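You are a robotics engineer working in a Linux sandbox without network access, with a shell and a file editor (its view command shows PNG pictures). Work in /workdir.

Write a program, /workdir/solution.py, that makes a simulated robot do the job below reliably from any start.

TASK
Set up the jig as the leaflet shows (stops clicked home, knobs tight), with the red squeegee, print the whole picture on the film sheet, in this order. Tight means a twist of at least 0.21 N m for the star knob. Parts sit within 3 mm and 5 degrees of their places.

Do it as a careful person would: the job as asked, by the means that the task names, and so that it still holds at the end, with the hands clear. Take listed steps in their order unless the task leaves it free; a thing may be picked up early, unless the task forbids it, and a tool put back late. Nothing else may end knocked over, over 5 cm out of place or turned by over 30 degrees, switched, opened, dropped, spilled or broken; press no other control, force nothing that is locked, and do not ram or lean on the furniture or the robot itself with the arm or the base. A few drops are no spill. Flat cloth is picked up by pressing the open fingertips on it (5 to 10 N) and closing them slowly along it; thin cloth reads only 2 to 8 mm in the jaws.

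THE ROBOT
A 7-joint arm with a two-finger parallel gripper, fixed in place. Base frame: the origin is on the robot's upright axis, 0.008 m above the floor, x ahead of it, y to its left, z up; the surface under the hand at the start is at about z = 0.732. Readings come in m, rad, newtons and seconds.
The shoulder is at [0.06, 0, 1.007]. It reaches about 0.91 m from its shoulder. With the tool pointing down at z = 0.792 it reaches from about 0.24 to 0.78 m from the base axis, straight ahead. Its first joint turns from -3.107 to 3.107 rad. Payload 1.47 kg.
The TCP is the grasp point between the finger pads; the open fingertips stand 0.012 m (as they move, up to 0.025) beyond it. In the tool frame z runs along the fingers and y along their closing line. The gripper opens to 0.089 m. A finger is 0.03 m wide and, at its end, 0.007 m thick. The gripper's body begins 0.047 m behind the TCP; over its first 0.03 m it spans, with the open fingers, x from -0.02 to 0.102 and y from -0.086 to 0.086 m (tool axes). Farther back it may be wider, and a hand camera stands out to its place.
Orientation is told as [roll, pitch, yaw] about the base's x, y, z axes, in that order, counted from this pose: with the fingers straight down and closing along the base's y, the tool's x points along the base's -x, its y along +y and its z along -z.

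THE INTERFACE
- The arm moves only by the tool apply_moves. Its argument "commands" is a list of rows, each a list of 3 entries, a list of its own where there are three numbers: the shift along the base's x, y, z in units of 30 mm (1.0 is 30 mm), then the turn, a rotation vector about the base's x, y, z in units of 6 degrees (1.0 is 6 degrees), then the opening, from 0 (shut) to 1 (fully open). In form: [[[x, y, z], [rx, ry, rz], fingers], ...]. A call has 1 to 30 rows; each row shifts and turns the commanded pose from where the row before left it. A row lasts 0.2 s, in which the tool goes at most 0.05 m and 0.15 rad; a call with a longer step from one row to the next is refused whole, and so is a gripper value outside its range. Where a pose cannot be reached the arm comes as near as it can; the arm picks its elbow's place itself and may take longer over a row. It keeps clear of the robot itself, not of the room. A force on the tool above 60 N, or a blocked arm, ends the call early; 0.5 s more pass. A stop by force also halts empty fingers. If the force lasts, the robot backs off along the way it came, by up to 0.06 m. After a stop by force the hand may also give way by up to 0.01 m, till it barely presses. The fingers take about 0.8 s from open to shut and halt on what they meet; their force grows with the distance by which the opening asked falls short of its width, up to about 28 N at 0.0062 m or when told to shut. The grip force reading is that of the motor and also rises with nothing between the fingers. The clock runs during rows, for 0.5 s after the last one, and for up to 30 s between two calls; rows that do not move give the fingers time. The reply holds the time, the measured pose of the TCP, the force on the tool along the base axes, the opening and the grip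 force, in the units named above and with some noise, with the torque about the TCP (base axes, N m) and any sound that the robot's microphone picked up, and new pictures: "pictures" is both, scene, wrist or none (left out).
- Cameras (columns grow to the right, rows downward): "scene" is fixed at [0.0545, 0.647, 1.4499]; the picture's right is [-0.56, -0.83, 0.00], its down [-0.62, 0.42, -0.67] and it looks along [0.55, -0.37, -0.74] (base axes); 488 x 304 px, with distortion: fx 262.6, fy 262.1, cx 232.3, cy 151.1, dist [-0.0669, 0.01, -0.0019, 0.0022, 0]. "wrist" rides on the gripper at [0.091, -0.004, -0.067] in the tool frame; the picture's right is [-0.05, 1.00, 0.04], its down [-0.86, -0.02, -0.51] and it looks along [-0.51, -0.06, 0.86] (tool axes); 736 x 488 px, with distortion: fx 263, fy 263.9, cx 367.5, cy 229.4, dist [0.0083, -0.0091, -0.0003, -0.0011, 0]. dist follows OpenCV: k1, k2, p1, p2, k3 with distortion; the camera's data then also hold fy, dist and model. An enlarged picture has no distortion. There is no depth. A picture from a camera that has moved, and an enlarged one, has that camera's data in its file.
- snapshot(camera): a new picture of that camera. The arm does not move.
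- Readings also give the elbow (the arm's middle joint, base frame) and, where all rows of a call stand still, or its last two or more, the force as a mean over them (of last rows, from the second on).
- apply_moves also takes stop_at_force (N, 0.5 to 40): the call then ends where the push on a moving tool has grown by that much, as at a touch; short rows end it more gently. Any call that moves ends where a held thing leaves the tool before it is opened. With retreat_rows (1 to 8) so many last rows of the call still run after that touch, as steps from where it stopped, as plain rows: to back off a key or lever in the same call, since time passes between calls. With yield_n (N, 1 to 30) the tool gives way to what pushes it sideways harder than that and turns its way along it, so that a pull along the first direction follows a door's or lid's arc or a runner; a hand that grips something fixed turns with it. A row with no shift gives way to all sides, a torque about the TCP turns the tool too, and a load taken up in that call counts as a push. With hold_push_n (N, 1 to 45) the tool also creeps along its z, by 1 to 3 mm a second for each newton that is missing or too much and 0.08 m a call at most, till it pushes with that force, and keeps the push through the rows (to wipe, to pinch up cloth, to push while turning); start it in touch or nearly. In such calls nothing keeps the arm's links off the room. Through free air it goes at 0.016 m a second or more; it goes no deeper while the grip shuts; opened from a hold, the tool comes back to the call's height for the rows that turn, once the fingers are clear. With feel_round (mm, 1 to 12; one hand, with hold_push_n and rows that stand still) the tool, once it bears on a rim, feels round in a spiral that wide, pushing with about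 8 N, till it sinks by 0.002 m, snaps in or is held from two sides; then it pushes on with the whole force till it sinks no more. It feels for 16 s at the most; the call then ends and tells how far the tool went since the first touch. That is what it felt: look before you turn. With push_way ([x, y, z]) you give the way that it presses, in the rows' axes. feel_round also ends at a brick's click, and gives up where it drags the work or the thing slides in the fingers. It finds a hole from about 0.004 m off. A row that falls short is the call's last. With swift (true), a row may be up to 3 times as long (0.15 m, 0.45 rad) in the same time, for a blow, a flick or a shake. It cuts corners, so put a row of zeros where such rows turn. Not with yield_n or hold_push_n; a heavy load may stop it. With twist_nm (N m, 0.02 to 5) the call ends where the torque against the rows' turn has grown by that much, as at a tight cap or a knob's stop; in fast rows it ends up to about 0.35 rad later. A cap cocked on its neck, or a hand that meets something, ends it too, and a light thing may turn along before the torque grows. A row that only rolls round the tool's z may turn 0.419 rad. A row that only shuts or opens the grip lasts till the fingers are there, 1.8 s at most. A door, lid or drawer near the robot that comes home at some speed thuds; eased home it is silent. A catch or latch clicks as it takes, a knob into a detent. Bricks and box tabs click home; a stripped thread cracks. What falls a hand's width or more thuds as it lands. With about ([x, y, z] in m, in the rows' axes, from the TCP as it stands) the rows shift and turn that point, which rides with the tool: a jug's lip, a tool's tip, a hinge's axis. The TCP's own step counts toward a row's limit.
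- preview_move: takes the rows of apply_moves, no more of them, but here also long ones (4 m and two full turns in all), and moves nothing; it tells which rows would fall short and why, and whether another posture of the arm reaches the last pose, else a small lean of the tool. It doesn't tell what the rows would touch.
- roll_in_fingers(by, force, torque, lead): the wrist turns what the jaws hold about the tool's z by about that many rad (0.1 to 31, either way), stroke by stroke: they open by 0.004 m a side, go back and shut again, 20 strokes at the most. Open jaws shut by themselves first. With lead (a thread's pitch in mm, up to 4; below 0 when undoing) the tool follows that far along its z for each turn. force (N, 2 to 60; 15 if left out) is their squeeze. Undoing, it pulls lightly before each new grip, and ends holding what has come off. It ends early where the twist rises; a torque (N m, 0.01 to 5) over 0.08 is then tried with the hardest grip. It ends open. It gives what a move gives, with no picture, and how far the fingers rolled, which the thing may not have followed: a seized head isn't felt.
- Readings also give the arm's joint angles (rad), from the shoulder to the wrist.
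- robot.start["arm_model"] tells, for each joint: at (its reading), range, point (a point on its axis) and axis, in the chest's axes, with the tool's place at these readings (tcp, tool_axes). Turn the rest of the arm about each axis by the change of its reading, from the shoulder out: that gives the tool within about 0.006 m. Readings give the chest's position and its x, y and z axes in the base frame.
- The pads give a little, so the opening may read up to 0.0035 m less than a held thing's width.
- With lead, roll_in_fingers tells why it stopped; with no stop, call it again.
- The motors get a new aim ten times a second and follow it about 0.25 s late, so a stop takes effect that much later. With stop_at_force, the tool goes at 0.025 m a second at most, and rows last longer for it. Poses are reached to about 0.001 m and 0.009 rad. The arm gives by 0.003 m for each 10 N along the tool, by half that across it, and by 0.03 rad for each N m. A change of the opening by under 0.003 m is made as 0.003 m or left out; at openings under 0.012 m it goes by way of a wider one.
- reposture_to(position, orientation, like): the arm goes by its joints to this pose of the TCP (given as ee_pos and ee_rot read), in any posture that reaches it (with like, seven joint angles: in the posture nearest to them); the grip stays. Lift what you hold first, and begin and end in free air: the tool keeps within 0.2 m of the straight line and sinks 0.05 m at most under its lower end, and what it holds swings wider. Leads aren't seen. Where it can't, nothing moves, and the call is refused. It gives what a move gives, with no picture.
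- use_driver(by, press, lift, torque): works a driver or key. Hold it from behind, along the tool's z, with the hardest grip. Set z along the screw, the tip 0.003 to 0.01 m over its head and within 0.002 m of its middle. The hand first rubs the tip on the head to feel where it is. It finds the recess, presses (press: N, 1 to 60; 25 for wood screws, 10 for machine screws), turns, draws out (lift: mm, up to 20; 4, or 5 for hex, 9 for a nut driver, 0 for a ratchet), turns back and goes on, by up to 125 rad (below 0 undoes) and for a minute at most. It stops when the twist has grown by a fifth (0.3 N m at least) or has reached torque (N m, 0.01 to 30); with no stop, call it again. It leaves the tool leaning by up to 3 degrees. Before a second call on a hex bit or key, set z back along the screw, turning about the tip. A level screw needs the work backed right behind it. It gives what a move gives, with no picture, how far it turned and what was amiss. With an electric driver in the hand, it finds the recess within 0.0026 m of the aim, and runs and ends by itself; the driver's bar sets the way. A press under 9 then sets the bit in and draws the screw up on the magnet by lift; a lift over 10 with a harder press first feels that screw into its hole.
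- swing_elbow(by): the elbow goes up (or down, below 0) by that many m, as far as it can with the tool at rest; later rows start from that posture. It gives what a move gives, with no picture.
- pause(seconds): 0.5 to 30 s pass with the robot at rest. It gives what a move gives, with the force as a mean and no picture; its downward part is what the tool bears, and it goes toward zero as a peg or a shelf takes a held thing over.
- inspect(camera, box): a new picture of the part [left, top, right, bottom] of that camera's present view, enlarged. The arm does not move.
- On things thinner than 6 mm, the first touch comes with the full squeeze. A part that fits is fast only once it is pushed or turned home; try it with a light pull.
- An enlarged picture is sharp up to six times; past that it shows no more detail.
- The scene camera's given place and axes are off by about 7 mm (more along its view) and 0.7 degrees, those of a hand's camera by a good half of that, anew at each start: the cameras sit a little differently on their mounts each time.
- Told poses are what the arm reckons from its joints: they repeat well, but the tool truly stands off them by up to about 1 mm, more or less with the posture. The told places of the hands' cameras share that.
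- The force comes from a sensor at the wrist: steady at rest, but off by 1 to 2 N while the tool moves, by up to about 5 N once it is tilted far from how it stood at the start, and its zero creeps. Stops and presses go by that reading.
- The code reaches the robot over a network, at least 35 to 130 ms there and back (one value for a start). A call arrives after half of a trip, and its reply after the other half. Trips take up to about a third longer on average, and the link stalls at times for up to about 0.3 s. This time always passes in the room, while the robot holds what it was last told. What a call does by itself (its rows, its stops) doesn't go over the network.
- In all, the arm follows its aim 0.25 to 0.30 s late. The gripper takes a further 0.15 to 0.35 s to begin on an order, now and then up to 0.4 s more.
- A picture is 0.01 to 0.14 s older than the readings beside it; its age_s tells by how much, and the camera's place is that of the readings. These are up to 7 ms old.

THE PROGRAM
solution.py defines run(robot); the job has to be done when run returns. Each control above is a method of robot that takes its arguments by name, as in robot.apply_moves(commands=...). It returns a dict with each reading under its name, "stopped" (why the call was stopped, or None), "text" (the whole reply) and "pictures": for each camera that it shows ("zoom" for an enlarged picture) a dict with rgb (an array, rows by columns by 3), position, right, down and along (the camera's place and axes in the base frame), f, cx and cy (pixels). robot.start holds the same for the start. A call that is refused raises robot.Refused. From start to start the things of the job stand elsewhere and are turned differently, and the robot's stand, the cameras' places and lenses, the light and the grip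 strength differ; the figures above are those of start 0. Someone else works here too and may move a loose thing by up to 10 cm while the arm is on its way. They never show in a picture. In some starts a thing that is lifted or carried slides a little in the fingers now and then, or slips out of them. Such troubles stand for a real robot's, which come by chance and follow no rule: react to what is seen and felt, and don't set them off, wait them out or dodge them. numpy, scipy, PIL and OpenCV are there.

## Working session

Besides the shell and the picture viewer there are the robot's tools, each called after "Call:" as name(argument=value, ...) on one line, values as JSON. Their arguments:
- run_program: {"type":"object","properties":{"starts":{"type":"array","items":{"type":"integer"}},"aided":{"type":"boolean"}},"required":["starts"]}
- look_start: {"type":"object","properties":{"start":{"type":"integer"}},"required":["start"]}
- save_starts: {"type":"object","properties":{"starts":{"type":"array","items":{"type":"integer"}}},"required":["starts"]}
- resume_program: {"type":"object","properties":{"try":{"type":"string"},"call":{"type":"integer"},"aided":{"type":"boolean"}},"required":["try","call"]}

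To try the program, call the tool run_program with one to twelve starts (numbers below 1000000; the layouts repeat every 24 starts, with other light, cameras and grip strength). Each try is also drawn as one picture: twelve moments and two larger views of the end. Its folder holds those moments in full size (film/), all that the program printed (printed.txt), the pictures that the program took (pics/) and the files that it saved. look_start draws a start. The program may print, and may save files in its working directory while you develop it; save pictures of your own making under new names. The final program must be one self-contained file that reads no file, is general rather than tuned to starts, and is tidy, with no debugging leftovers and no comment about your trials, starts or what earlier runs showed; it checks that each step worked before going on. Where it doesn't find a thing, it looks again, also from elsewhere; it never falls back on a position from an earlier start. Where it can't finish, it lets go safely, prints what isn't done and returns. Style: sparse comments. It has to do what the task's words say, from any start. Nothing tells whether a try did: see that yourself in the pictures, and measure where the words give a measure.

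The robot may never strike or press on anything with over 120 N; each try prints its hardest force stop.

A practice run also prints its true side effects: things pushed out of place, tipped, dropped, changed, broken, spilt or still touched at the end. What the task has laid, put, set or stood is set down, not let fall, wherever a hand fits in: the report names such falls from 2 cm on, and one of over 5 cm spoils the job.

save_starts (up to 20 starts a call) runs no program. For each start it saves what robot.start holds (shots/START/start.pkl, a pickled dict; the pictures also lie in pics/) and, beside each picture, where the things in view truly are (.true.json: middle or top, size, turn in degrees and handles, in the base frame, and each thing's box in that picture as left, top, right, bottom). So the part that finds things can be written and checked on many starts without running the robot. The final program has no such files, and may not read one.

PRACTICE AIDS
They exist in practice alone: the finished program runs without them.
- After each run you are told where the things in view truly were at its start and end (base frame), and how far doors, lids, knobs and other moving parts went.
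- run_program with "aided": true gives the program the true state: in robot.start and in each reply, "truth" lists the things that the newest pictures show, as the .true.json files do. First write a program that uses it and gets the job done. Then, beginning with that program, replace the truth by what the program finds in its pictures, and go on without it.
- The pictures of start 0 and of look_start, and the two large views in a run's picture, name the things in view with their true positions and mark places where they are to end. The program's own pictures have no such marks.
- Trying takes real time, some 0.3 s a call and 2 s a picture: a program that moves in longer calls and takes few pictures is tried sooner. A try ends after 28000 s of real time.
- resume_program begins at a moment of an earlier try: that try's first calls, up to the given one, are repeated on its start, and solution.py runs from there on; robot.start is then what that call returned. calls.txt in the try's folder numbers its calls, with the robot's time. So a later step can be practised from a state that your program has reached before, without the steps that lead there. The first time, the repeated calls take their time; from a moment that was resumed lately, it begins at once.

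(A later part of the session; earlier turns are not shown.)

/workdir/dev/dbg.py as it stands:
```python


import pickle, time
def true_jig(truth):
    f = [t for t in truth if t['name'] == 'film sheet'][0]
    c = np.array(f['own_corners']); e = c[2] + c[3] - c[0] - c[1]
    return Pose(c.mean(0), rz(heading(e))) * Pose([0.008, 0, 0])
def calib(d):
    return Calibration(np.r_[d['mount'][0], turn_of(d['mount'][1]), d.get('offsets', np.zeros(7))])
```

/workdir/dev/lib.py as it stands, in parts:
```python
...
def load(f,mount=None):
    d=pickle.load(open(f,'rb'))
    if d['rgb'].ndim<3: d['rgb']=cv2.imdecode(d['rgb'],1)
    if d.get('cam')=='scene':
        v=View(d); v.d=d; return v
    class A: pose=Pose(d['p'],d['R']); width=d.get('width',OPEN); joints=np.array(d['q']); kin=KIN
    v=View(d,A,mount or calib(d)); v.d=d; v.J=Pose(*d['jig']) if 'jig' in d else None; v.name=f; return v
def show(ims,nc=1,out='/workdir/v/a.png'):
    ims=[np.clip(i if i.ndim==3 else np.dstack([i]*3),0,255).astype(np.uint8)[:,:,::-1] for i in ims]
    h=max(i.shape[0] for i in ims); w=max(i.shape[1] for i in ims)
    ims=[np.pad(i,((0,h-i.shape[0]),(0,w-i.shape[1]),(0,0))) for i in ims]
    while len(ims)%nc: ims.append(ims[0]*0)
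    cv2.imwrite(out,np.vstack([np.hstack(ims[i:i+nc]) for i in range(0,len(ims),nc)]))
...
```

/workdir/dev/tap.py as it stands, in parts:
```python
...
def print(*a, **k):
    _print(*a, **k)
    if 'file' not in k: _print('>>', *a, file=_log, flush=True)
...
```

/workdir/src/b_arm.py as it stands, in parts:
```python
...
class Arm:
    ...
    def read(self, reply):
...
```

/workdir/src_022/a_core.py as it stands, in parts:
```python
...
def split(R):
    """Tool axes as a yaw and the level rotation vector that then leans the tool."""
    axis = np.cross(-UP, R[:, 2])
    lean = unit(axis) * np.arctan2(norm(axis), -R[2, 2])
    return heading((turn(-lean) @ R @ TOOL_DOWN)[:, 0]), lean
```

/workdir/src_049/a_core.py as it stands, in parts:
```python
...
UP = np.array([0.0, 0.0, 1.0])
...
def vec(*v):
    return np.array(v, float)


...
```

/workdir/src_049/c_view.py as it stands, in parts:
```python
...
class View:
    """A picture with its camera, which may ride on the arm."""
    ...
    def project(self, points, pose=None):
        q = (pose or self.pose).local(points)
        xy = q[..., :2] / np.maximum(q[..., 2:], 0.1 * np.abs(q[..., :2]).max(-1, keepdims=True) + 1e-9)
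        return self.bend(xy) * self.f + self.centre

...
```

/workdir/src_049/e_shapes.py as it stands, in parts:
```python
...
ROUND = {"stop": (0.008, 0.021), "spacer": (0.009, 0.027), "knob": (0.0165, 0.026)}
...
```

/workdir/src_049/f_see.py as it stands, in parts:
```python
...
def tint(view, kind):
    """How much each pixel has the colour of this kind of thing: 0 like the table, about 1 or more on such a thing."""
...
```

Call:
save_starts(starts=[2040,2041,2042,2043,2044,2045,2046,2047,2048,2049,2050,2051,2052,2053,2054,2055,2056,2057,2058,2059])

```text
shots/2040: start.pkl, pics/000_scene.true.json, pics/000_wrist.true.json
shots/2041: start.pkl, pics/000_scene.true.json, pics/000_wrist.true.json
shots/2042: start.pkl, pics/000_scene.true.json, pics/000_wrist.true.json
shots/2043: start.pkl, pics/000_scene.true.json, pics/000_wrist.true.json
shots/2044: start.pkl, pics/000_scene.true.json, pics/000_wrist.true.json
shots/2045: start.pkl, pics/000_scene.true.json, pics/000_wrist.true.json
shots/2046: start.pkl, pics/000_scene.true.json, pics/000_wrist.true.json
shots/2047: start.pkl, pics/000_scene.true.json, pics/000_wrist.true.json
shots/2048: start.pkl, pics/000_scene.true.json, pics/000_wrist.true.json
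shots/2049: start.pkl, pics/000_scene.true.json, pics/000_wrist.true.json
shots/2050: start.pkl, pics/000_scene.true.json, pics/000_wrist.true.json
shots/2051: start.pkl, pics/000_scene.true.json, pics/000_wrist.true.json
shots/2052: start.pkl, pics/000_scene.true.json, pics/000_wrist.true.json
shots/2053: start.pkl, pics/000_scene.true.json, pics/000_wrist.true.json
shots/2054: start.pkl, pics/000_scene.true.json, pics/000_wrist.true.json
shots/2055: start.pkl, pics/000_scene.true.json, pics/000_wrist.true.json
shots/2056: start.pkl, pics/000_scene.true.json, pics/000_wrist.true.json
shots/2057: start.pkl, pics/000_scene.true.json, pics/000_wrist.true.json
shots/2058: start.pkl, pics/000_scene.true.json, pics/000_wrist.true.json
shots/2059: start.pkl, pics/000_scene.true.json, pics/000_wrist.true.json
```

Call:
save_starts(starts=[2060,2061,2062,2063,2064,2065,2066,2067,2068,2069,2070,2071,2072,2073,2074,2075,2076,2077,2078,2079])

```text
shots/2060: start.pkl, pics/000_scene.true.json, pics/000_wrist.true.json
shots/2061: start.pkl, pics/000_scene.true.json, pics/000_wrist.true.json
shots/2062: start.pkl, pics/000_scene.true.json, pics/000_wrist.true.json
shots/2063: start.pkl, pics/000_scene.true.json, pics/000_wrist.true.json
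shots/2064: start.pkl, pics/000_scene.true.json, pics/000_wrist.true.json
shots/2065: start.pkl, pics/000_scene.true.json, pics/000_wrist.true.json
shots/2066: start.pkl, pics/000_scene.true.json, pics/000_wrist.true.json
shots/2067: start.pkl, pics/000_scene.true.json, pics/000_wrist.true.json
shots/2068: start.pkl, pics/000_scene.true.json, pics/000_wrist.true.json
shots/2069: start.pkl, pics/000_scene.true.json, pics/000_wrist.true.json
shots/2070: start.pkl, pics/000_scene.true.json, pics/000_wrist.true.json
shots/2071: start.pkl, pics/000_scene.true.json, pics/000_wrist.true.json
shots/2072: start.pkl, pics/000_scene.true.json, pics/000_wrist.true.json
shots/2073: start.pkl, pics/000_scene.true.json, pics/000_wrist.true.json
shots/2074: start.pkl, pics/000_scene.true.json, pics/000_wrist.true.json
shots/2075: start.pkl, pics/000_scene.true.json, pics/000_wrist.true.json
shots/2076: start.pkl, pics/000_scene.true.json, pics/000_wrist.true.json
shots/2077: start.pkl, pics/000_scene.true.json, pics/000_wrist.true.json
shots/2078: start.pkl, pics/000_scene.true.json, pics/000_wrist.true.json
shots/2079: start.pkl, pics/000_scene.true.json, pics/000_wrist.true.json
```

Call:
save_starts(starts=[2080,2081,2082,2083,2084,2085,2086,2087,2088,2089,2090,2091,2092,2093,2094,2095,2096,2097,128,129])

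```text
shots/2080: start.pkl, pics/000_scene.true.json, pics/000_wrist.true.json
shots/2081: start.pkl, pics/000_scene.true.json, pics/000_wrist.true.json
shots/2082: start.pkl, pics/000_scene.true.json, pics/000_wrist.true.json
shots/2083: start.pkl, pics/000_scene.true.json, pics/000_wrist.true.json
shots/2084: start.pkl, pics/000_scene.true.json, pics/000_wrist.true.json
shots/2085: start.pkl, pics/000_scene.true.json, pics/000_wrist.true.json
shots/2086: start.pkl, pics/000_scene.true.json, pics/000_wrist.true.json
shots/2087: start.pkl, pics/000_scene.true.json, pics/000_wrist.true.json
shots/2088: start.pkl, pics/000_scene.true.json, pics/000_wrist.true.json
shots/2089: start.pkl, pics/000_scene.true.json, pics/000_wrist.true.json
shots/2090: start.pkl, pics/000_scene.true.json, pics/000_wrist.true.json
shots/2091: start.pkl, pics/000_scene.true.json, pics/000_wrist.true.json
shots/2092: start.pkl, pics/000_scene.true.json, pics/000_wrist.true.json
shots/2093: start.pkl, pics/000_scene.true.json, pics/000_wrist.true.json
shots/2094: start.pkl, pics/000_scene.true.json, pics/000_wrist.true.json
shots/2095: start.pkl, pics/000_scene.true.json, pics/000_wrist.true.json
shots/2096: start.pkl, pics/000_scene.true.json, pics/000_wrist.true.json
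shots/2097: start.pkl, pics/000_scene.true.json, pics/000_wrist.true.json
shots/128: start.pkl, pics/000_scene.true.json, pics/000_wrist.true.json
shots/129: start.pkl, pics/000_scene.true.json, pics/000_wrist.true.json
```

```bash
cd /workdir && cat > dev/col.py <<'EOF'
exec(open('/workdir/dev/lib.py').read())
# colours of things in the saved starts' wrist pictures -> dev/col.pkl : {start: (table, {kind: median rgb})}, montage
def one(s):
    st=pickle.load(open(f'/workdir/shots/{s}/start.pkl','rb')); v=View(st['pictures']['wrist']); T=json.load(open(f'/workdir/shots/{s}/pics/000_wrist.true.json'))['things']
    out={}; ring=[]; crops={}
    for t in T:
        k=t['name'].split()[-1]; l,u,r,d=t['box']
        if k in ROUND and l>12 and u>12 and r<724 and d<476 and d<380:
            big=v.rgb[u-10:d+10,l-10:r+10]; ring+=[big[0],big[-1],big[:,0],big[:,-1]]
    if not ring: return
    v.table=np.median(np.concatenate(ring),0)
    for t in T:
        k=t['name'].split()[-1]; l,u,r,d=t['box']
        if k in (*ROUND,'squeegee','bar'):
            c=np.array(t['centre'])+(0.03*UP if k=='squeegee' else 0); x,y=(v.project(c) if k not in ROUND else vec((l+r)/2,(u+d)/2)).round().astype(int)
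            if 20<x<716 and 20<y<330:
                out.setdefault(k,[]).append((np.median(v.rgb[y-3:y+4,x-3:x+4].reshape(-1,3),0),np.median(tint(v,k)[y-3:y+4,x-3:x+4]))); crops.setdefault(k,v.rgb[y-12:y+12,x-12:x+12])
    return v.table,{k:(np.median([a for a,_ in x],0),np.median([b for _,b in x])) for k,x in out.items()},crops
D={int(s):one(s) for s in os.listdir('/workdir/shots') if s.isdigit()}; D={s:d for s,d in D.items() if d}
pickle.dump(D,open('/workdir/dev/col.pkl','wb')); print(len(D)); ims=[]
for k in (*ROUND,'squeegee','bar'):
    L=sorted((d[1][k][1],s) for s,d in D.items() if k in d[1]); print(k,len(L),np.percentile([a for a,_ in L],[5,10,25,50,90]).round(2),[(s,round(float(a),2)) for a,s in L[:7]])
    ims+=[cv2.resize(D[s][2][k],(48,48)) for _,s in L[:12]+L[12::len(L)//12][:10]+L[-2:]]
show(ims,24)
EOF
python3 dev/col.py
```

```text
Traceback (most recent call last):
  File "/workdir/dev/col.py", line 19, in <module>
    D={int(s):one(s) for s in os.listdir('/workdir/shots') if s.isdigit()}; D={s:d for s,d in D.items() if d}
              ~~~^^^
  File "/workdir/dev/col.py", line 7, in one
    k=t['name'].split()[-1]; l,u,r,d=t['box']
                                     ~^^^^^^^
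KeyError: 'box'
```

View /workdir/v/a.png

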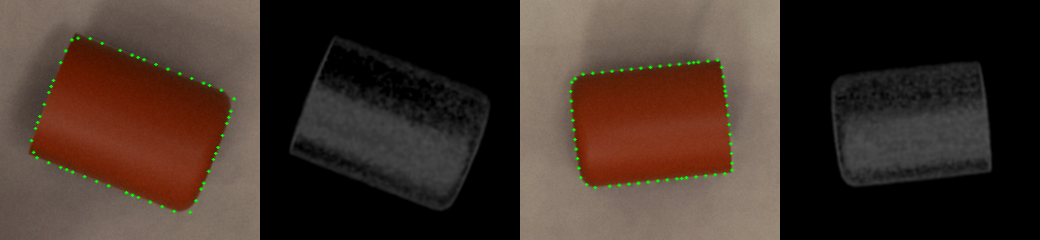

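```bash
cd /workdir && sed -i "s/l,u,r,d=t\['box'\]/l,u,r,d=t.get('box',(0,0,0,0))/" dev/col.py && python3 dev/col.py
```

```text
130
stop 122 [1.1  1.26 1.51 1.78 2.23] [(2020, 0.71), (2015, 0.82), (129, 0.97), (2032, 0.99), (15, 1.04), (2042, 1.07), (2075, 1.1)]
spacer 128 [1.29 1.49 1.77 2.13 3.  ] [(2033, 1.0), (25, 1.07), (2060, 1.14), (2045, 1.16), (2062, 1.17), (2008, 1.27), (7, 1.29)]
knob 126 [1.48 1.52 1.68 1.91 2.19] [(12, 1.22), (2014, 1.29), (48, 1.38), (2024, 1.42), (2085, 1.43), (2080, 1.44), (2004, 1.48)]
squeegee 58 [1.04 1.31 1.62 2.06 2.76] [(2035, 0.0), (2036, 0.0), (2093, 1.0), (129, 1.04), (2087, 1.14), (2092, 1.25), (2052, 1.34)]
bar 107 [0.75 1.22 1.41 1.55 1.85] [(5, 0.0), (2050, 0.0), (2067, 0.0), (11, 0.63), (49, 0.71), (2017, 0.75), (2096, 0.76)]
```

View /workdir/v/a.png

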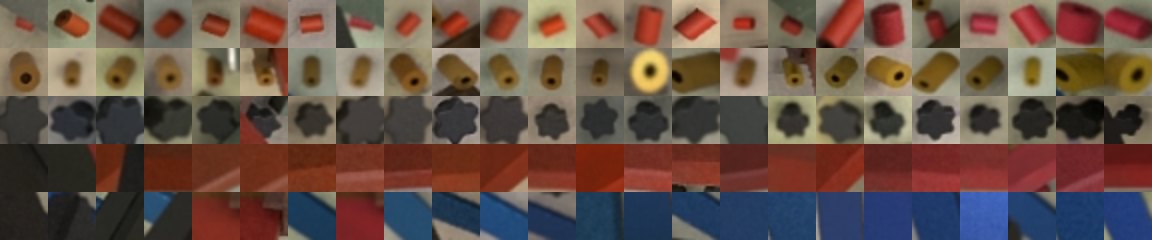

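```bash
cd /workdir && wc -l src/*.py && cat src/f_see.py
```

```text
   165 src/a_core.py
    99 src/b_arm.py
   152 src/c_view.py
    96 src/d_jig.py
   136 src/e_shapes.py
   204 src/f_see.py
   245 src/g_bench.py
    54 src/h_hand.py
   114 src/i_grip.py
    24 src/k_eye.py
   365 src/m_job.py
   237 src/n_handle.py
   254 src/p_job.py
  2145 total
def ramp(x, low, high):
    return np.clip((x - low) / (high - low), 0, 1).astype(np.float32)


def tint(view, kind):
    """How much each pixel has the colour of this kind of thing: 0 like the table, about 1 or more on such a thing."""
    tone = np.log((cv2.GaussianBlur(view.rgb, (0, 0), 0.5 + view.f[0] / 2000) + 4) / (view.table + 4))
    red, yellow, dark = tone[..., 0] - tone[..., 1], tone[..., 1] - tone[..., 2], -tone.mean(2)
    if kind in ("stop", "squeegee"):
        value = (red - 0.7 * np.maximum(yellow, 0) - 0.1) / (0.45 if kind == "stop" else 0.32)
    elif kind == "spacer":
        value = (yellow - 0.8 * np.maximum(red - 0.25, 0) - 0.1) / 0.38
    elif kind == "bar":
        value = (np.minimum(-yellow - 0.3 * red, -1.3 * yellow) - 0.15) / 0.4
    elif kind == "screen":
        value = np.minimum((-red - 0.4 * np.maximum(yellow, 0) + 0.2) / 0.5, 1)
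    else:
        value = (dark - 1.5 * np.maximum(yellow, -0.15) - 3 * np.maximum(np.abs(red + 0.03) - 0.08, 0) - 0.1) / 0.6
    return np.clip(value, 0, 3).astype(np.float32)


def flat_move(pose, x):
    return Pose(pose.p + vec(x[0], x[1], 0), rz(x[2]) @ pose.R)


def slide(hold, change):
    """A pose in the tool frame, after as much of the change as the pads allow."""
    return Pose(change.p * (1, 0, 1), turn(turn_of(change.R) * (0, 1, 0))) * hold


def rocking_move(pose, x):
    return flat_move(pose, x) * Pose(R=turn([0, x[3], 0]))


def free_move(pose, x):
    return Pose(pose.p + x[:3], turn(x[3:6]) @ pose.R)


ANYHOW = {"move": free_move, "spread": (0.1, 0.1, 0.1, 1, 1, 1)}


class Shot:
    """A view as it shows one kind of thing: how much each pixel has its colour, and which pixels count."""

    def __init__(self, view, kind, valid=None):
        self.view, self.kind, self.tint = view, kind, tint(view, kind)
        self.image = np.minimum(self.tint, 1)
        self.valid = view.clear > 0 if valid is None else valid

    def only(self, pixels):
        shot = copy.copy(self)
        shot.valid = self.valid & pixels
        return shot

    def counts(self, pixels):
        return self.view.shows(pixels) & (self.view.sample(self.valid.view(np.uint8), pixels, cv2.INTER_NEAREST) > 0)

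    def cover(self, thing, hidden=False):
        """The share of the thing that is in plain view, and how much of that has its colour."""
        mask = thing.mask(self.view)
        whole = self.view.shows(self.view.project(thing.pose(thing.corners))).mean()
        shown = mask & self.valid & np.logical_not(hidden)
        return min(whole, shown.sum() / max(mask.sum(), 1)), float(self.image[shown].mean()) if shown.any() else 0.0

    def depth(self, thing):
        """How deep the colour is where the thing is palest."""
        inside = self.tint[thing.mask(self.view) & self.valid]
        return float(np.percentile(np.r_[inside[inside > 0.5], 1], 35))

    def edges(self, thing, span, least):
        """Points of the thing's outline, the edges found for them, their normals; and how many there should be."""
        view = self.view
        points, normals = thing.mesh_border(view) if thing.kind == "screen" else thing.outline(view)
        if len(points) < 20:
            return (points[:0], normals[:0], normals[:0]), 20
        pixels = view.project(thing.pose(points))
        found, strength = view.find_edges(pixels, normals, span, self.tint, self.depth(thing))
        shown = self.counts(pixels)
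        good = shown & (strength > 0.02)
        return (points[good], found[good], normals[good]), max(shown.sum(), least * len(shown))

    def align(self, things, reach):
        """Shifts each guess by up to so many mm to where edges run most along its outline. Returns how well they do."""
        def fading(patch, faint):
            fade = np.dstack([-ndimage.gaussian_filter(patch, 0.7, order) for order in ((0, 1), (1, 0))])
            return fade / np.maximum(np.linalg.norm(fade, axis=2, keepdims=True), faint)

        view, scores = self.view, []
        middle, scale = view.project(things[0].pose.p), view.scale(things[0].pose.p) * MM
        grid, shifts = np.mgrid[-40:41, -40:41].T, np.mgrid[-reach:reach + 1, -reach:reach + 1].T.reshape(-1, 1, 2)
        tint, light = (view.sample(image, middle + scale * grid) for image in (self.tint, view.light))
        rim = ramp(ndimage.maximum_filter(tint, 3), 0.2, 0.6)[..., None]
        field = np.dstack([fading(tint, 0.07), rim * fading(np.log(light), 0.05), self.counts(middle + scale * grid)])
        for thing in things:
            points, normals = thing.outline(view, 80)
            at = view.sample(field, (view.project(thing.pose(points)) - middle) / scale + 40 + shifts)
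            agree = np.maximum(np.sum(at[..., :2] * normals, 2), np.abs(np.sum(at[..., 2:4] * normals, 2))) ** 8
            score = np.sum(agree * at[..., 4], 1) / np.maximum(at[..., 4].sum(1), 0.75 * len(points))
            thing.pose = Pose(view.on_level(middle + scale * shifts[score.argmax(), 0], thing.pose.p[2]), thing.pose.R)
            scores.append(score.max())
        return np.array(scores)


def fit_outline(shots, thing, reaches, move=flat_move, spread=(0.015, 0.015, 3), least=0.28):
    """Moves the thing till its outline lies on the edges in the shots. Returns the share of the outline that does."""
    def misses(x):
        pose = move(start, x)
        return np.concatenate([np.sum((shot.view.project(pose(points)) - found) * normals, 1) + np.tanh(x[-1])
                               for shot, (points, found, normals) in zip(shots, edges)] + [x / (*spread, 0.4)])

    if move is flat_move and thing.kind in ("stop", "spacer") and not thing.lying:
        spread = (*spread[:2], 1e-6)
    start, x = thing.pose, np.zeros(len(spread) + 1)
    for reach in reaches:
        span = max(2.0, reach * shots[0].view.scale(start.p))
        edges, counts = zip(*(shot.edges(thing, span, least) for shot in shots))
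        if sum(len(points) for points, _, _ in edges) < 15:
            return 0.0
        x = robust_fit(misses, x, 0.3 + 0.12 * span, len(x))
        thing.pose = move(start, x)
    depths = np.concatenate([shot.view.pose.local(thing.pose(points))[:, 2] for shot, (points, _, _) in zip(shots, edges)])
    slack = np.maximum(1.0, (0.6 if thing.kind in ROUND else 0.9) * MM * shots[0].view.f[0] / np.maximum(depths, 0.04))
    return np.sum(np.abs(misses(x)[:-len(x)]) < slack) / sum(counts)


def wrong_way(view, pose):
    """How unlike the rest of the screen's frame the place of the rail at the ink's end looks."""
    def tone(xs, ys):
        plan, valid = view.plan(pose * Pose([0, 0, 0.0125]), np.linspace(*xs, 20), np.linspace(*ys, 20))
        return [np.log(np.median(plan[valid], 0) + 4)] if valid.mean() > 0.25 else []

    wood, rail = tone((-0.1, 0.1), (0.096, 0.11)) + tone((-0.1, 0.1), (-0.11, -0.096)), tone((0.128, 0.14), (-0.1, 0.1))
    if not wood or not rail:
        return np.nan
    off = rail[0] - np.mean(wood, 0)
    return 0.25 * abs(off.mean()) + norm(np.diff(off))


def fit_screen(shots, mesh, **freedom):
    """The teal mesh gives the screen's pose but for a half turn; the frame reaches farther at the ink's end."""
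    fits = [Thing("screen", mesh * Pose(R=rz(flip)) * Pose([-np.mean(MESH[0]), 0, 0])) for flip in (0, np.pi)]
    for fit in fits:
        fit.quality = fit_outline(shots, fit, (0.02, 0.008, 0.003, 0.002), least=0.6, **freedom)
    doubt = np.nansum([wrong_way(shot.view, fits[0].pose) - wrong_way(shot.view, fits[1].pose) for shot in shots])
    screen = fits[int(doubt > 0)]
    screen.way_known = abs(doubt) > 0.05
    return screen


def blade_colour(shots, pose):
    """How amber the place of the blade looks, if the squeegee lies so."""
    points = pose(list(itertools.product([0], np.linspace(-0.07, 0.07, 15), (-0.036, -0.04, -0.044))))
    return np.mean([shot.view.sample(tint(shot.view, "spacer"), shot.view.project(points)) for shot in shots])


def fit_fallen(shots, middle, yaw):
    """Fits of a large thing that lies anyhow, with the middle and the length of its coloured part roughly as given."""
    kind = shots[0].kind
    if kind == "screen":
        return [fit_screen(shots, Pose(middle, rz(yaw + k * np.pi / 2)), **ANYHOW) for k in range(2)]
    own = Pose() if kind == "bar" else Pose([0, 0, -0.0135], rz(np.pi / 2))
    fits = [Thing(kind, Pose(middle, rz(yaw) @ turn([roll, 0, 0])) * own) for roll in (0, 0.7, -0.7, np.pi / 2)]
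    for fit in fits:
        fit.quality = fit_outline(shots, fit, (0.02, 0.008, 0.003, 0.002), **ANYHOW)
    fit = max(fits, key=lambda fit: fit.quality)
    ways = fit.pose, fit.pose * own.inv() * Pose(R=TOOL_DOWN) * own
    fit.pose = max(ways, key=lambda pose: pose.R[2, 2] if kind == "bar" else blade_colour(shots, pose) + pose.R[2, 2] ** 3)
    return [fit]


def rests(kind):
    """The axes that a round part may rest in: standing, and all others."""
    if kind != "knob":
        return [np.eye(3)], [rz(k * np.pi / 9) @ ON_SIDE for k in range(9)]
    standing = [rz(k * np.pi / 15) for k in range(5)]
    lying = [rz(k * np.pi / 9) @ turn([0, tilt, 0]) @ rz(np.pi / 6) for k in range(18) for tilt in (1.17, np.pi / 2)]
    return standing, [axes @ TOOL_DOWN for axes in standing] + lying


def fit_round(shot, pixel, ground, on_pin=False):
    """The round part that best explains the patch of colour at this pixel."""
    fits = []
    for ways, weight in zip(rests(shot.kind), (1,) if on_pin else (0.9, 1) if shot.kind == "stop" else (1, 0.9)):
        guesses = [Thing(shot.kind, Pose(R=axes)) for axes in ways]
        for guess in guesses:
            guess.pose.p = shot.view.on_level(pixel, ground + guess.rest_height)
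        for k in np.argsort(-shot.align(guesses, 12))[:2]:
            thing = guesses[k]
            edges = fit_outline([shot], thing, (0.002, 0.001)) * shot.align([thing], 0)[0]
            shown, colour = shot.cover(thing)
            thing.quality = weight * np.sqrt(edges) * min(1, colour / 0.7) * min(1, shown / 0.7)
            fits.append(thing)
        if max(t.quality for t in fits) > 0.8:
            break
    return max(fits, key=lambda t: t.quality)


def patches(plan, radius):
    """Middles of the patches in a plan that stand out from most of what is around them, the plainest first."""
    inner, fine = (cv2.GaussianBlur(plan.astype(np.float32), (0, 0), k * radius) for k in (0.5, 0.2))
    ring = [np.roll(fine, np.round((radius + 5) * level(k * np.pi / 6)[:2]).astype(int), (0, 1)) for k in range(12)]
    lead = inner - np.sort(ring, 0)[5:9].mean(0)
    peaks = (lead == ndimage.maximum_filter(lead, int(2 * radius))) & (lead > 0.3) & (inner > 0.5)
    return np.argwhere(peaks)[np.argsort(-lead[peaks])]
```

```bash
cd /workdir && cat src/p_job.py
```

```text
TWIST = 0.3
THREAD = 0.0065
STROKE = 4 * np.pi / 3
PRINT_FORCE = 13.0


def both_ways(pose):
    return [pose, pose * Pose(R=rz(np.pi))]


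class Job(Handler):
    def __init__(self, robot):
        super().__init__(robot)
        self.begun = []
        self.bare = None
        self.strokes = 0

    def is_caught(self):
        """Feels whether a pin holds the part from both sides."""
        arm, middle, felt = self.arm, self.arm.aim, []
        for side in (1, -1):
            arm.move(middle.shifted(side * 0.0027 * middle.R[:, 1]), 0.003, rest=2)
            felt.append(np.array([arm.pose.p, -arm.force]) @ middle.R[:, 1])
        arm.move(middle)
        play, force = felt[0] - felt[1]
        log('caught', round(play * 1000, 1), round(force, 1))
        return force > 2 + 1000 * play

    def slip_on(self, tool, slack, depth):
        """Lowers the held part onto a pin that goes so deep into it, feeling for the hole if it lands on the tip."""
        arm = self.arm
        self.press(tool, 4, 0.004)
        for force, radius in ((6, 4), (12, 7)):
            found = arm.height_over(tool) < slack
            self.check_grip()
            found = found or arm.push(force, feel_round=radius)
            self.check_grip()
            log('slip_on', arm.height_over(tool))
            if found and (arm.height_over(tool) < 0.01 if depth > 0.02 else self.is_caught()):
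                return
        raise Failed(f"the {self.held.kind} did not go on")

    def sits(self, kind, home):
        """Sees whether such a part is at its place; if so, it counts as part of the jig from now on."""
        near = [t for t in self.bench.all(kind) if norm((t.pose.p - home.p)[:2]) < 0.012]
        self.hover(home.p + (0.22 if kind in ROUND else 0.26) * UP)
        view = self.zoom(home.p, 0.035) if kind in ROUND else self.look()
        shot, thing = Shot(view, kind), Thing(kind, home)
        if kind in ROUND:
            thing = fit_round(shot, view.project(home.p), home.p[2] - thing.rest_height, True)
        else:
            thing.quality = fit_outline([shot], thing, (0.005, 0.002, 0.001), least=0.5)
        off = norm(thing.pose.p - home.p) if kind in ROUND else np.abs(thing.pose(thing.corners) - home(thing.corners)).max()
        log('sits', kind, round(thing.quality, 2), off, off_truth(self, thing))
        least, most = (0.85, 0.0025) if kind == "screen" else (0.6, 0.0035)
        if thing.quality < least or off > most:
            for other in near:
                other.fixed, other.quality = False, 0.0
            return None
        thing.pose, thing.fixed = Pose(home.p, thing.pose.R), True
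        self.bench.forget(*near)
        self.bench.things.append(thing)
        return thing

    def mount(self, kind, home, put):
        """Puts a part in its place, unless an earlier try has left one there."""
        there = home in self.begun and self.sits(kind, home)
        self.begun.append(home)
        if not there:
            put(kind, home)
            there = self.sits(kind, home)
        if not there:
            raise Failed(f"the {kind} is not at its place")
        return there

    def put_round(self, kind, home):
        def places(thing, grip):
            pose = Pose(home.p, grip.axes)
            lowest = grip.tool(pose)(self.hand.points(grip.width)[:, :3])[:, 2].min()
            return self.turned(grip, pose.raised(max(0.0, self.jig.p[2] + 0.002 - lowest)))

        depth = {"stop": PIN_HEIGHT, "spacer": STUD_HEIGHT, "knob": 0.007}[kind]
        place = self.fetch(kind, places)
        self.arm.heard.clear()
        self.slip_on(self.carry(place, depth + 0.016), 0.0025, depth)
        self.release(Pose(home.p, place.R))

    def put_screen(self, kind, home):
        arm, clear = self.arm, self.jig.R @ vec(-0.0025, -0.0025, 0)
        tool = self.carry(self.fetch(kind, lambda thing, grip: [home.shifted(clear)]), 0.063)
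        height = self.press(tool, 7, 0.004)
        log('screen down', height)
        self.check_grip()
        if not -0.0085 < height < 0.012:
            raise Failed("the screen does not lie flat")
        arm.move(arm.aim.shifted(-clear + 0.0005 * UP), 0.001, stop_at_force=6)
        self.release(home)

    def put_bar(self, kind, home):
        place = self.fetch(kind, lambda thing, grip: both_ways(home))
        self.slip_on(self.carry(place, 0.039), 0.004, 0.023)
        self.release(place)

    def fit_stop(self, home):
        def clicked():
            return any("snap" in sound for sound in arm.heard)

        arm, stop = self.arm, self.mount("stop", home, self.put_round)
        tool = self.poke(home.p + stop.rest_height * UP)
        stop.fixed = abs(self.press(tool, 15)) < 0.003
        for force in (20, 25, 30, 35, 40, 45, 45):
            if stop.fixed and not clicked():
                arm.push(force, 0.0004 * arm.force * (1, 1, 0))  # Giving way sideways keeps the push straight.
        if stop.fixed and not clicked():
            arm.move(arm.aim.raised(-0.006), 0.002)
        arm.move(tool.raised(0.04), 0.01)
        arm.rise(0.03)
        if not stop.fixed or not clicked():
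            raise Failed("the stop did not click home")

    def tighten(self, knob):
        """Turns the knob in strokes that keep the wrist well within its range. Returns whether it took the full twist."""
        def off_middle(tool):
            q = self.reach(tool) if self.room(tool, self.hand.points(0.045), [knob]) > 0.002 else None
            return np.inf if q is None else abs(q[6] + STROKE / 2)

        arm = self.arm
        tool = min((pinch(knob.pose.p, knob.pose.yaw + k * np.pi / 3, 0, 0.03, 0.007) for k in range(6)), key=off_middle)
        self.travel(tool.raised(0.03), 0.045)
        if arm.move(tool, 0.005, rest=1, stop_at_force=6):
            raise Failed("the fingers met something beside the knob")
        for _ in range(16):
            stopped = arm.screw(STROKE, torque=TWIST)
            if stopped:
                break
            arm.jaws(0.045)
            arm.through([Pose(tool.p, rz(-k * STROKE / 2) @ tool.R) for k in (1, 0)], swing=0.145, rest=1)
        arm.rise(0.03)
        return "torque asked" in (stopped or "")

    def fit_knob(self, home):
        knob = self.mount("knob", home, self.put_round)
        tight = self.tighten(knob)
        height = self.press(self.poke(home.p + knob.rest_height * UP).raised(-THREAD), 3)
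        self.arm.rise(0.02)
        log('knob top', height)
        knob.pose = home.raised(height - THREAD)
        if not tight or abs(height) > 0.003:
            raise Failed("the knob is not tight")

    def square_screen(self, home):
        """Pushes the screen up to its stops from within, if it has left them."""
        arm = self.arm
        for _ in range(3):
            if self.sits("screen", home):
                return
            tool = self.poke(home.p + 0.002 * UP)
            if arm.move(tool, 0.005, stop_at_force=4):
                break
            for way in (0.09 * home.R[:, 1], 0.12 * home.R[:, 0]):
                arm.move(tool.shifted(way), 0.005, stop_at_force=10)
                arm.move(tool, 0.02)
        raise Failed("the screen is not at its stops")

    def stroke(self, place):
        """Draws the lip from the ink over the mesh. Returns whether it went all the way, pressing as it should."""
        arm, tool = self.arm, self.carry(place, 0.04)
        free = arm.force[2]
        if not -0.008 < self.press(tool, 5, 0.004) < 0.012:
            raise Failed("the lip did not reach the mesh")
        arm.push(PRINT_FORCE, rest=7)
        push = PRINT_FORCE + float(np.clip(PRINT_FORCE - (arm.force[2] - free), -1, 4))
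        stopped = arm.push(push, -0.19 * self.jig.R[:, 0], 0.0066, rest=0)
        pressed = arm.force[2] - free
        log('stroke', push, pressed, stopped)
        self.check_grip()
        arm.rise(0.045)
        return not stopped and pressed > 10.5

    def bare_share(self):
        """How much of the stencil's middle shows teal; ink drawn over it lessens that."""
        view, xs = self.look_down(self.jig([0, 0, 0.26])), np.arange(-0.05, 0.05, 0.001)
        plan, valid = view.plan(self.jig.raised(STRIP_HEIGHT), xs, xs, tint(view, "screen"))
        log('bare', plan[valid].mean())
        return plan[valid].mean()

    def put_back(self):
        """Sets the squeegee in its holder, the way round that it was if the arm can."""
        rack = max(both_ways(self.bench.all("holder")[0].pose.raised(0.057)),
                   key=lambda pose: (self.reach(pose * self.hold.inv()) is not None, pose.R[:, 0] @ self.origin.R[:, 0]))
        self.slip_on(self.carry(rack, 0.06), 0.008, 0.04)
        self.release(rack)

    def print_picture(self):
        self.bare = self.bare or self.bare_share()
        place = self.fetch("squeegee", lambda thing, grip: both_ways(self.jig * Pose([0.108, 0, 0.0545])))
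        for _ in range(4):
            if self.strokes < 2:
                self.strokes += self.stroke(place)
        self.put_back()
        if self.strokes < 2 or self.bare_share() > 0.85 * self.bare:
            self.strokes = 0
            raise Failed("the ink was not drawn over the whole stencil")

    def steps(self):
        def at(point, height):
            return self.jig * Pose(point + height * UP)

        yield "look over the table", self.survey, lambda: ()
        for k, pin in enumerate(PINS):
            yield f"stop {k + 1}", self.fit_stop, lambda: (at(pin, 0.0105),)
        yield "screen", self.mount, lambda: ("screen", at(0, 0.0155), self.put_screen)
        for k, stud in enumerate(STUDS):
            yield f"spacer {k + 1}", self.mount, lambda: ("spacer", at(stud, 0.0135), self.put_round)
        for k, stud in enumerate(STUDS[::2]):
            yield f"bar {k + 1}", self.mount, lambda: ("bar", at(stud * (0, 1, 0), 0.0325), self.put_bar)
        yield "screen at its stops", self.square_screen, lambda: (at(0, 0.0155),)
        for k, stud in enumerate(STUDS):
            yield f"knob {k + 1}", self.fit_knob, lambda: (at(stud, 0.056),)
        yield "print", self.print_picture, lambda: ()

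    def attempt(self, step, args, tries=10):
        """Returns None once the step has worked, else why its last try failed."""
        for _ in range(tries):
            try:
                step(*args)
                return None
            except (Failed, self.robot.Refused) as error:
                why = str(error)
                log('FAILED', step.__name__, why)
                snap(self)
            if step != self.let_go and self.attempt(self.let_go, (), 3) and self.held:
                break
        return why

    def withdraw(self):
        """Lowers what is still held till it rests, lets go and lifts the hand clear."""
        arm = self.arm
        if self.held:
            self.press(arm.aim.raised(self.table - arm.aim.p[2]), 4, 0.005)
            self.release(arm.pose * self.hold)
        self.climb(arm.aim, arm.aim.raised(max(0.0, self.table + 0.22 - arm.aim.p[2])))

    def work(self):
        steps = self.steps()
        for k, (name, step, args) in enumerate(steps):
            if k < G.get('from', 0): continue
            log('STEP', k, name); k and save_state(self, f's{k}')
            why = self.attempt(step, args())
            if why:
                self.attempt(self.withdraw, (), 2)
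                print(f"Not done ({why}):", ", ".join([name] + [later for later, _, _ in steps]))
                return
        print("The jig is set up and the picture is printed.")
```

```bash
cd /workdir && cat src/a_core.py src/b_arm.py
```

```text
"""Sets up the screen printing jig and prints the picture on the film sheet."""
import copy
import itertools

import cv2
import numpy as np
from scipy import ndimage
from scipy.optimize import differential_evolution, minimize
from scipy.spatial.transform import Rotation

MM = 0.001
UP = np.array([0.0, 0.0, 1.0])
TOOL_DOWN = np.diag([-1.0, 1.0, -1.0])
OPEN = 0.0888


class Failed(Exception):
    """A step did not work; it may be tried again."""


def vec(*v):
    return np.array(v, float)


def unit(v):
    return v / np.maximum(np.linalg.norm(v, axis=-1, keepdims=True), 1e-12)


def norm(v):
    return float(np.linalg.norm(v))


def wrap(a, period=2 * np.pi):
    return (a + period / 2) % period - period / 2


def turn(v):
    return Rotation.from_rotvec(v).as_matrix()


def turn_of(R):
    return Rotation.from_matrix(R).as_rotvec()


def rz(a):
    return turn([0, 0, a])


def heading(v):
    return float(np.arctan2(v[1], v[0]))


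def level(a):
    return vec(np.cos(a), np.sin(a), 0)


def tool_axes(yaw, lean=0.0):
    """Fingers down, the camera looking toward yaw; a positive lean swings the hand away from its camera side."""
    return rz(yaw) @ turn([0, lean, 0]) @ TOOL_DOWN


def tip_reach(width):
    """How far the fingertips stand beyond the TCP at this opening."""
    return np.sqrt(0.055 ** 2 - (width / 2 - 0.0089) ** 2) - 0.030


class Pose:
    def __init__(self, p=(0, 0, 0), R=None):
        self.p = np.array(p, float)
        self.R = np.eye(3) if R is None else np.array(R, float)

    def __call__(self, points):
        return np.asarray(points, float) @ self.R.T + self.p

    def __mul__(self, other):
        return Pose(self(other.p), self.R @ other.R)

    def local(self, points):
        return (np.asarray(points, float) - self.p) @ self.R

    def inv(self):
        return Pose(-self.p @ self.R, self.R.T)

    def shifted(self, d):
        return Pose(self.p + d, self.R)

    def raised(self, h):
        return self.shifted(h * UP)

    @property
    def yaw(self):
        return heading(self.R[:, 0])


class Kinematics:
    def __init__(self, start):
        model = start["arm_model"]
        chest = Pose(start["chest position"], np.array(start["chest axes"]).T)
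        self.at = np.array(model["at"])
        self.range = np.array(model["range"])
        self.range[1, 0] = -0.8  # Farther back, the elbow comes near to the robot's own frame.
        self.points = chest(model["point"])
        self.axes = unit(np.array(model["axis"]) @ chest.R.T)
        self.tool = chest * Pose(model["tcp"], np.array(model["tool_axes"]).T)
        self.shoulder = self.points[1]
        wrist = self.wrist(self.points, self.axes)
        self.length = sum(norm(np.cross(end - self.points[3], self.axes[3])) for end in (self.shoulder, wrist))
        self.hand_length, self.wrist_offset = -self.tool.local(wrist)[2], norm(self.tool.local(wrist)[:2])

    @staticmethod
    def wrist(points, axes):
        return points[4] + axes[4] * ((points[5] - points[4]) @ axes[4])

    def forward(self, q):
        turns = Rotation.from_rotvec(self.axes * (q - self.at)[:, None]).as_matrix()
        R, t = np.eye(3), np.zeros(3)
        points, axes = np.empty((7, 3)), np.empty((7, 3))
        for i in range(7):
            points[i], axes[i] = R @ self.points[i] + t, R @ self.axes[i]
            R = R @ turns[i]
            t = points[i] - R @ self.points[i]
        return Pose(t, R) * self.tool, points, axes

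    def bearing(self, p):
        return heading(p - self.shoulder)

    def radius(self, p):
        return norm((p - self.shoulder)[:2])

    def overreach(self, pose, margin):
        """By how much the wrist would be farther from the shoulder than the stretched arm has it, less the margin."""
        flange = pose.p - self.hand_length * pose.R[:, 2] - self.shoulder
        out = level(heading(flange))
        wrist = flange - self.wrist_offset * unit(out - (out @ pose.R[:, 2]) * pose.R[:, 2])
        return max(0.0, norm(wrist) - self.length + margin)

    def drawn_in(self, pose):
        return pose.shifted(-1.1 * self.overreach(pose, 0.005) * level(self.bearing(pose.p)))

    def solve(self, pose, margin=0.12, near=None):
        """Joint angles that reach the pose with room to spare, with the elbow up or near to given ones, or None."""
        bearing = self.bearing(pose.p - 0.247 * pose.R[:, 2])
        q = vec(bearing, 0.2, 0, 1.7, 0, 1.2, wrap(bearing - tool_yaw(pose.R) + np.pi)) if near is None else near.copy()
        free = [0, 1, 3, 4, 5, 6]
        for _ in range(25):
            tool, points, axes = self.forward(q)
            error = np.r_[pose.p - tool.p, 0.3 * turn_of(pose.R @ tool.R.T)]
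            if norm(error) < 1e-4:
                break
            J = np.c_[np.cross(axes, tool.p - points), 0.3 * axes].T[:, free]
            step = np.linalg.solve(J.T @ J + 1e-5 * np.eye(6), J.T @ error)
            q[free] += step * min(1.0, 0.5 / np.abs(step).max())
        else:
            return None
        if near is not None:
            return np.clip(q, self.range[:, 0] + margin, self.range[:, 1] - margin)
        q[6] = wrap(q[6])
        inside = np.all(q > self.range[:, 0] + margin) and np.all(q < self.range[:, 1] - margin)
        return q if inside else None


def tool_yaw(R):
    """The yaw that is left once the tool is turned the shortest way to point down."""
    axis = np.cross(R[:, 2], -UP)
    return heading((turn(unit(axis) * np.arctan2(norm(axis), -R[2, 2])) @ R @ TOOL_DOWN)[:, 0])
OUT_OF_REACH = "out of reach"


class Arm:
    def __init__(self, robot):
        self.robot = robot
        self.kin = Kinematics(robot.start)
        self.heard = []
        self.read(robot.start)
        self.aim = self.pose
        self.opening = OPEN

    def read(self, reply):
        self.reply = reply
        self.pose = Pose(reply["ee_pos"], Rotation.from_euler("xyz", reply["ee_rot"]).as_matrix() @ TOOL_DOWN)
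        self.width = reply["grip_width"]
        self.force = np.array(reply["force"])
        self.torque = np.array(reply["ft_torque"])
        self.joints = np.array(reply["joint angles"])
        self.heard += [line for line in reply["text"].splitlines() if line.startswith("heard")]
        return reply

    def row(self, a, b):
        return [((b.p - a.p) / 0.03).tolist(), (np.degrees(turn_of(b.R @ a.R.T)) / 6).tolist(),
                float(np.clip(self.opening / OPEN, 0, 1))]

    def follow(self, path, rest=0, **options):
        """Runs through the poses, one a row. Returns why the arm stopped early, or None."""
        path = list(path) + [path[-1]] * rest
        for i in range(0, len(path), 30):
            part = path[i:i + 30]
            rows = [self.row(a, b) for a, b in zip([self.aim] + part, part)]
            self.read(self.robot.apply_moves(commands=rows, **options))
            self.aim = part[-1]
            if self.reply["stopped"] or OUT_OF_REACH in self.reply["text"]:
                self.aim = self.pose
                return self.reply["stopped"] or OUT_OF_REACH
        return None

    @staticmethod
    def line(a, b, step=0.04, swing=0.13):
        spin = turn_of(b.R @ a.R.T)
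        n = int(max(norm(b.p - a.p) / step, norm(spin) / swing)) + 1
        return [Pose(a.p + s * (b.p - a.p), turn(s * spin) @ a.R) for s in np.arange(1, n + 1) / n]

    def through(self, goals, step=0.04, swing=0.13, rest=0, **options):
        path = [pose for a, b in zip([self.aim] + goals, goals) for pose in self.line(a, b, step, swing)]
        return self.follow(path, rest, **options)

    def move(self, goal, step=0.04, **options):
        return self.through([goal], step, **options)

    def height_over(self, pose):
        return self.pose.p[2] - pose.p[2]

    def catch_up(self):
        """Takes the aim anew if it has drifted, as it does while the tool keeps a push. Call it at rest in free air."""
        drifted = norm(self.pose.p - self.aim.p) > 0.0018 or norm(turn_of(self.pose.R @ self.aim.R.T)) > 0.012
        if drifted:
            self.aim = self.pose
        return drifted

    def rise(self, height):
        self.move(self.aim.raised(height), 0.015, rest=2)
        self.catch_up()

    def push(self, force, aside=0.0, step=0.003, rest=2, **options):
        return self.move(self.aim.shifted(aside), step, rest=rest, hold_push_n=force, push_way=[0, 0, -1], **options)

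    def screw(self, angle, **options):
        """Turns what stands between the fingers. Returns why it stopped, or None."""
        self.read(self.robot.roll_in_fingers(by=angle, lead=float(np.sign(angle)), **options))
        self.aim, self.opening = self.pose, self.width
        return self.reply["stopped"]

    def lift_elbow(self):
        if abs(self.kin.forward(self.joints)[2][3, 2]) > 0.4:
            self.read(self.robot.swing_elbow(by=0.3))

    def jaws(self, opening):
        self.opening = opening
        self.follow([self.aim])

    def glide(self, q):
        """Goes to these joint angles, in stages that are nearly straight. Returns why it stopped, or None."""
        first = self.joints
        path = [self.kin.forward(step)[0] for step in np.linspace(first, q, 9)]
        bulge = max(norm(pose.p - point) for pose, point in zip(path, np.linspace(path[0].p, path[-1].p, 9)))
        sag = min(path[0].p[2], path[-1].p[2]) - min(pose.p[2] for pose in path)
        if bulge > 0.08 or sag > 0.025:
            return self.glide((first + q) / 2) or self.glide(q)
        angles = Rotation.from_matrix(path[-1].R @ TOOL_DOWN).as_euler("xyz")
        try:
            self.read(self.robot.reposture_to(position=path[-1].p.tolist(), orientation=angles.tolist(), like=q.tolist()))
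        except self.robot.Refused:
            return self.through(path[1:], 0.03, 0.1, 1)
        self.aim = self.pose if self.reply["stopped"] else path[-1]
        log('strayed', np.abs(self.joints - q).max()) if np.abs(self.joints - q).max() > 0.3 else 0
        return self.reply["stopped"]
```

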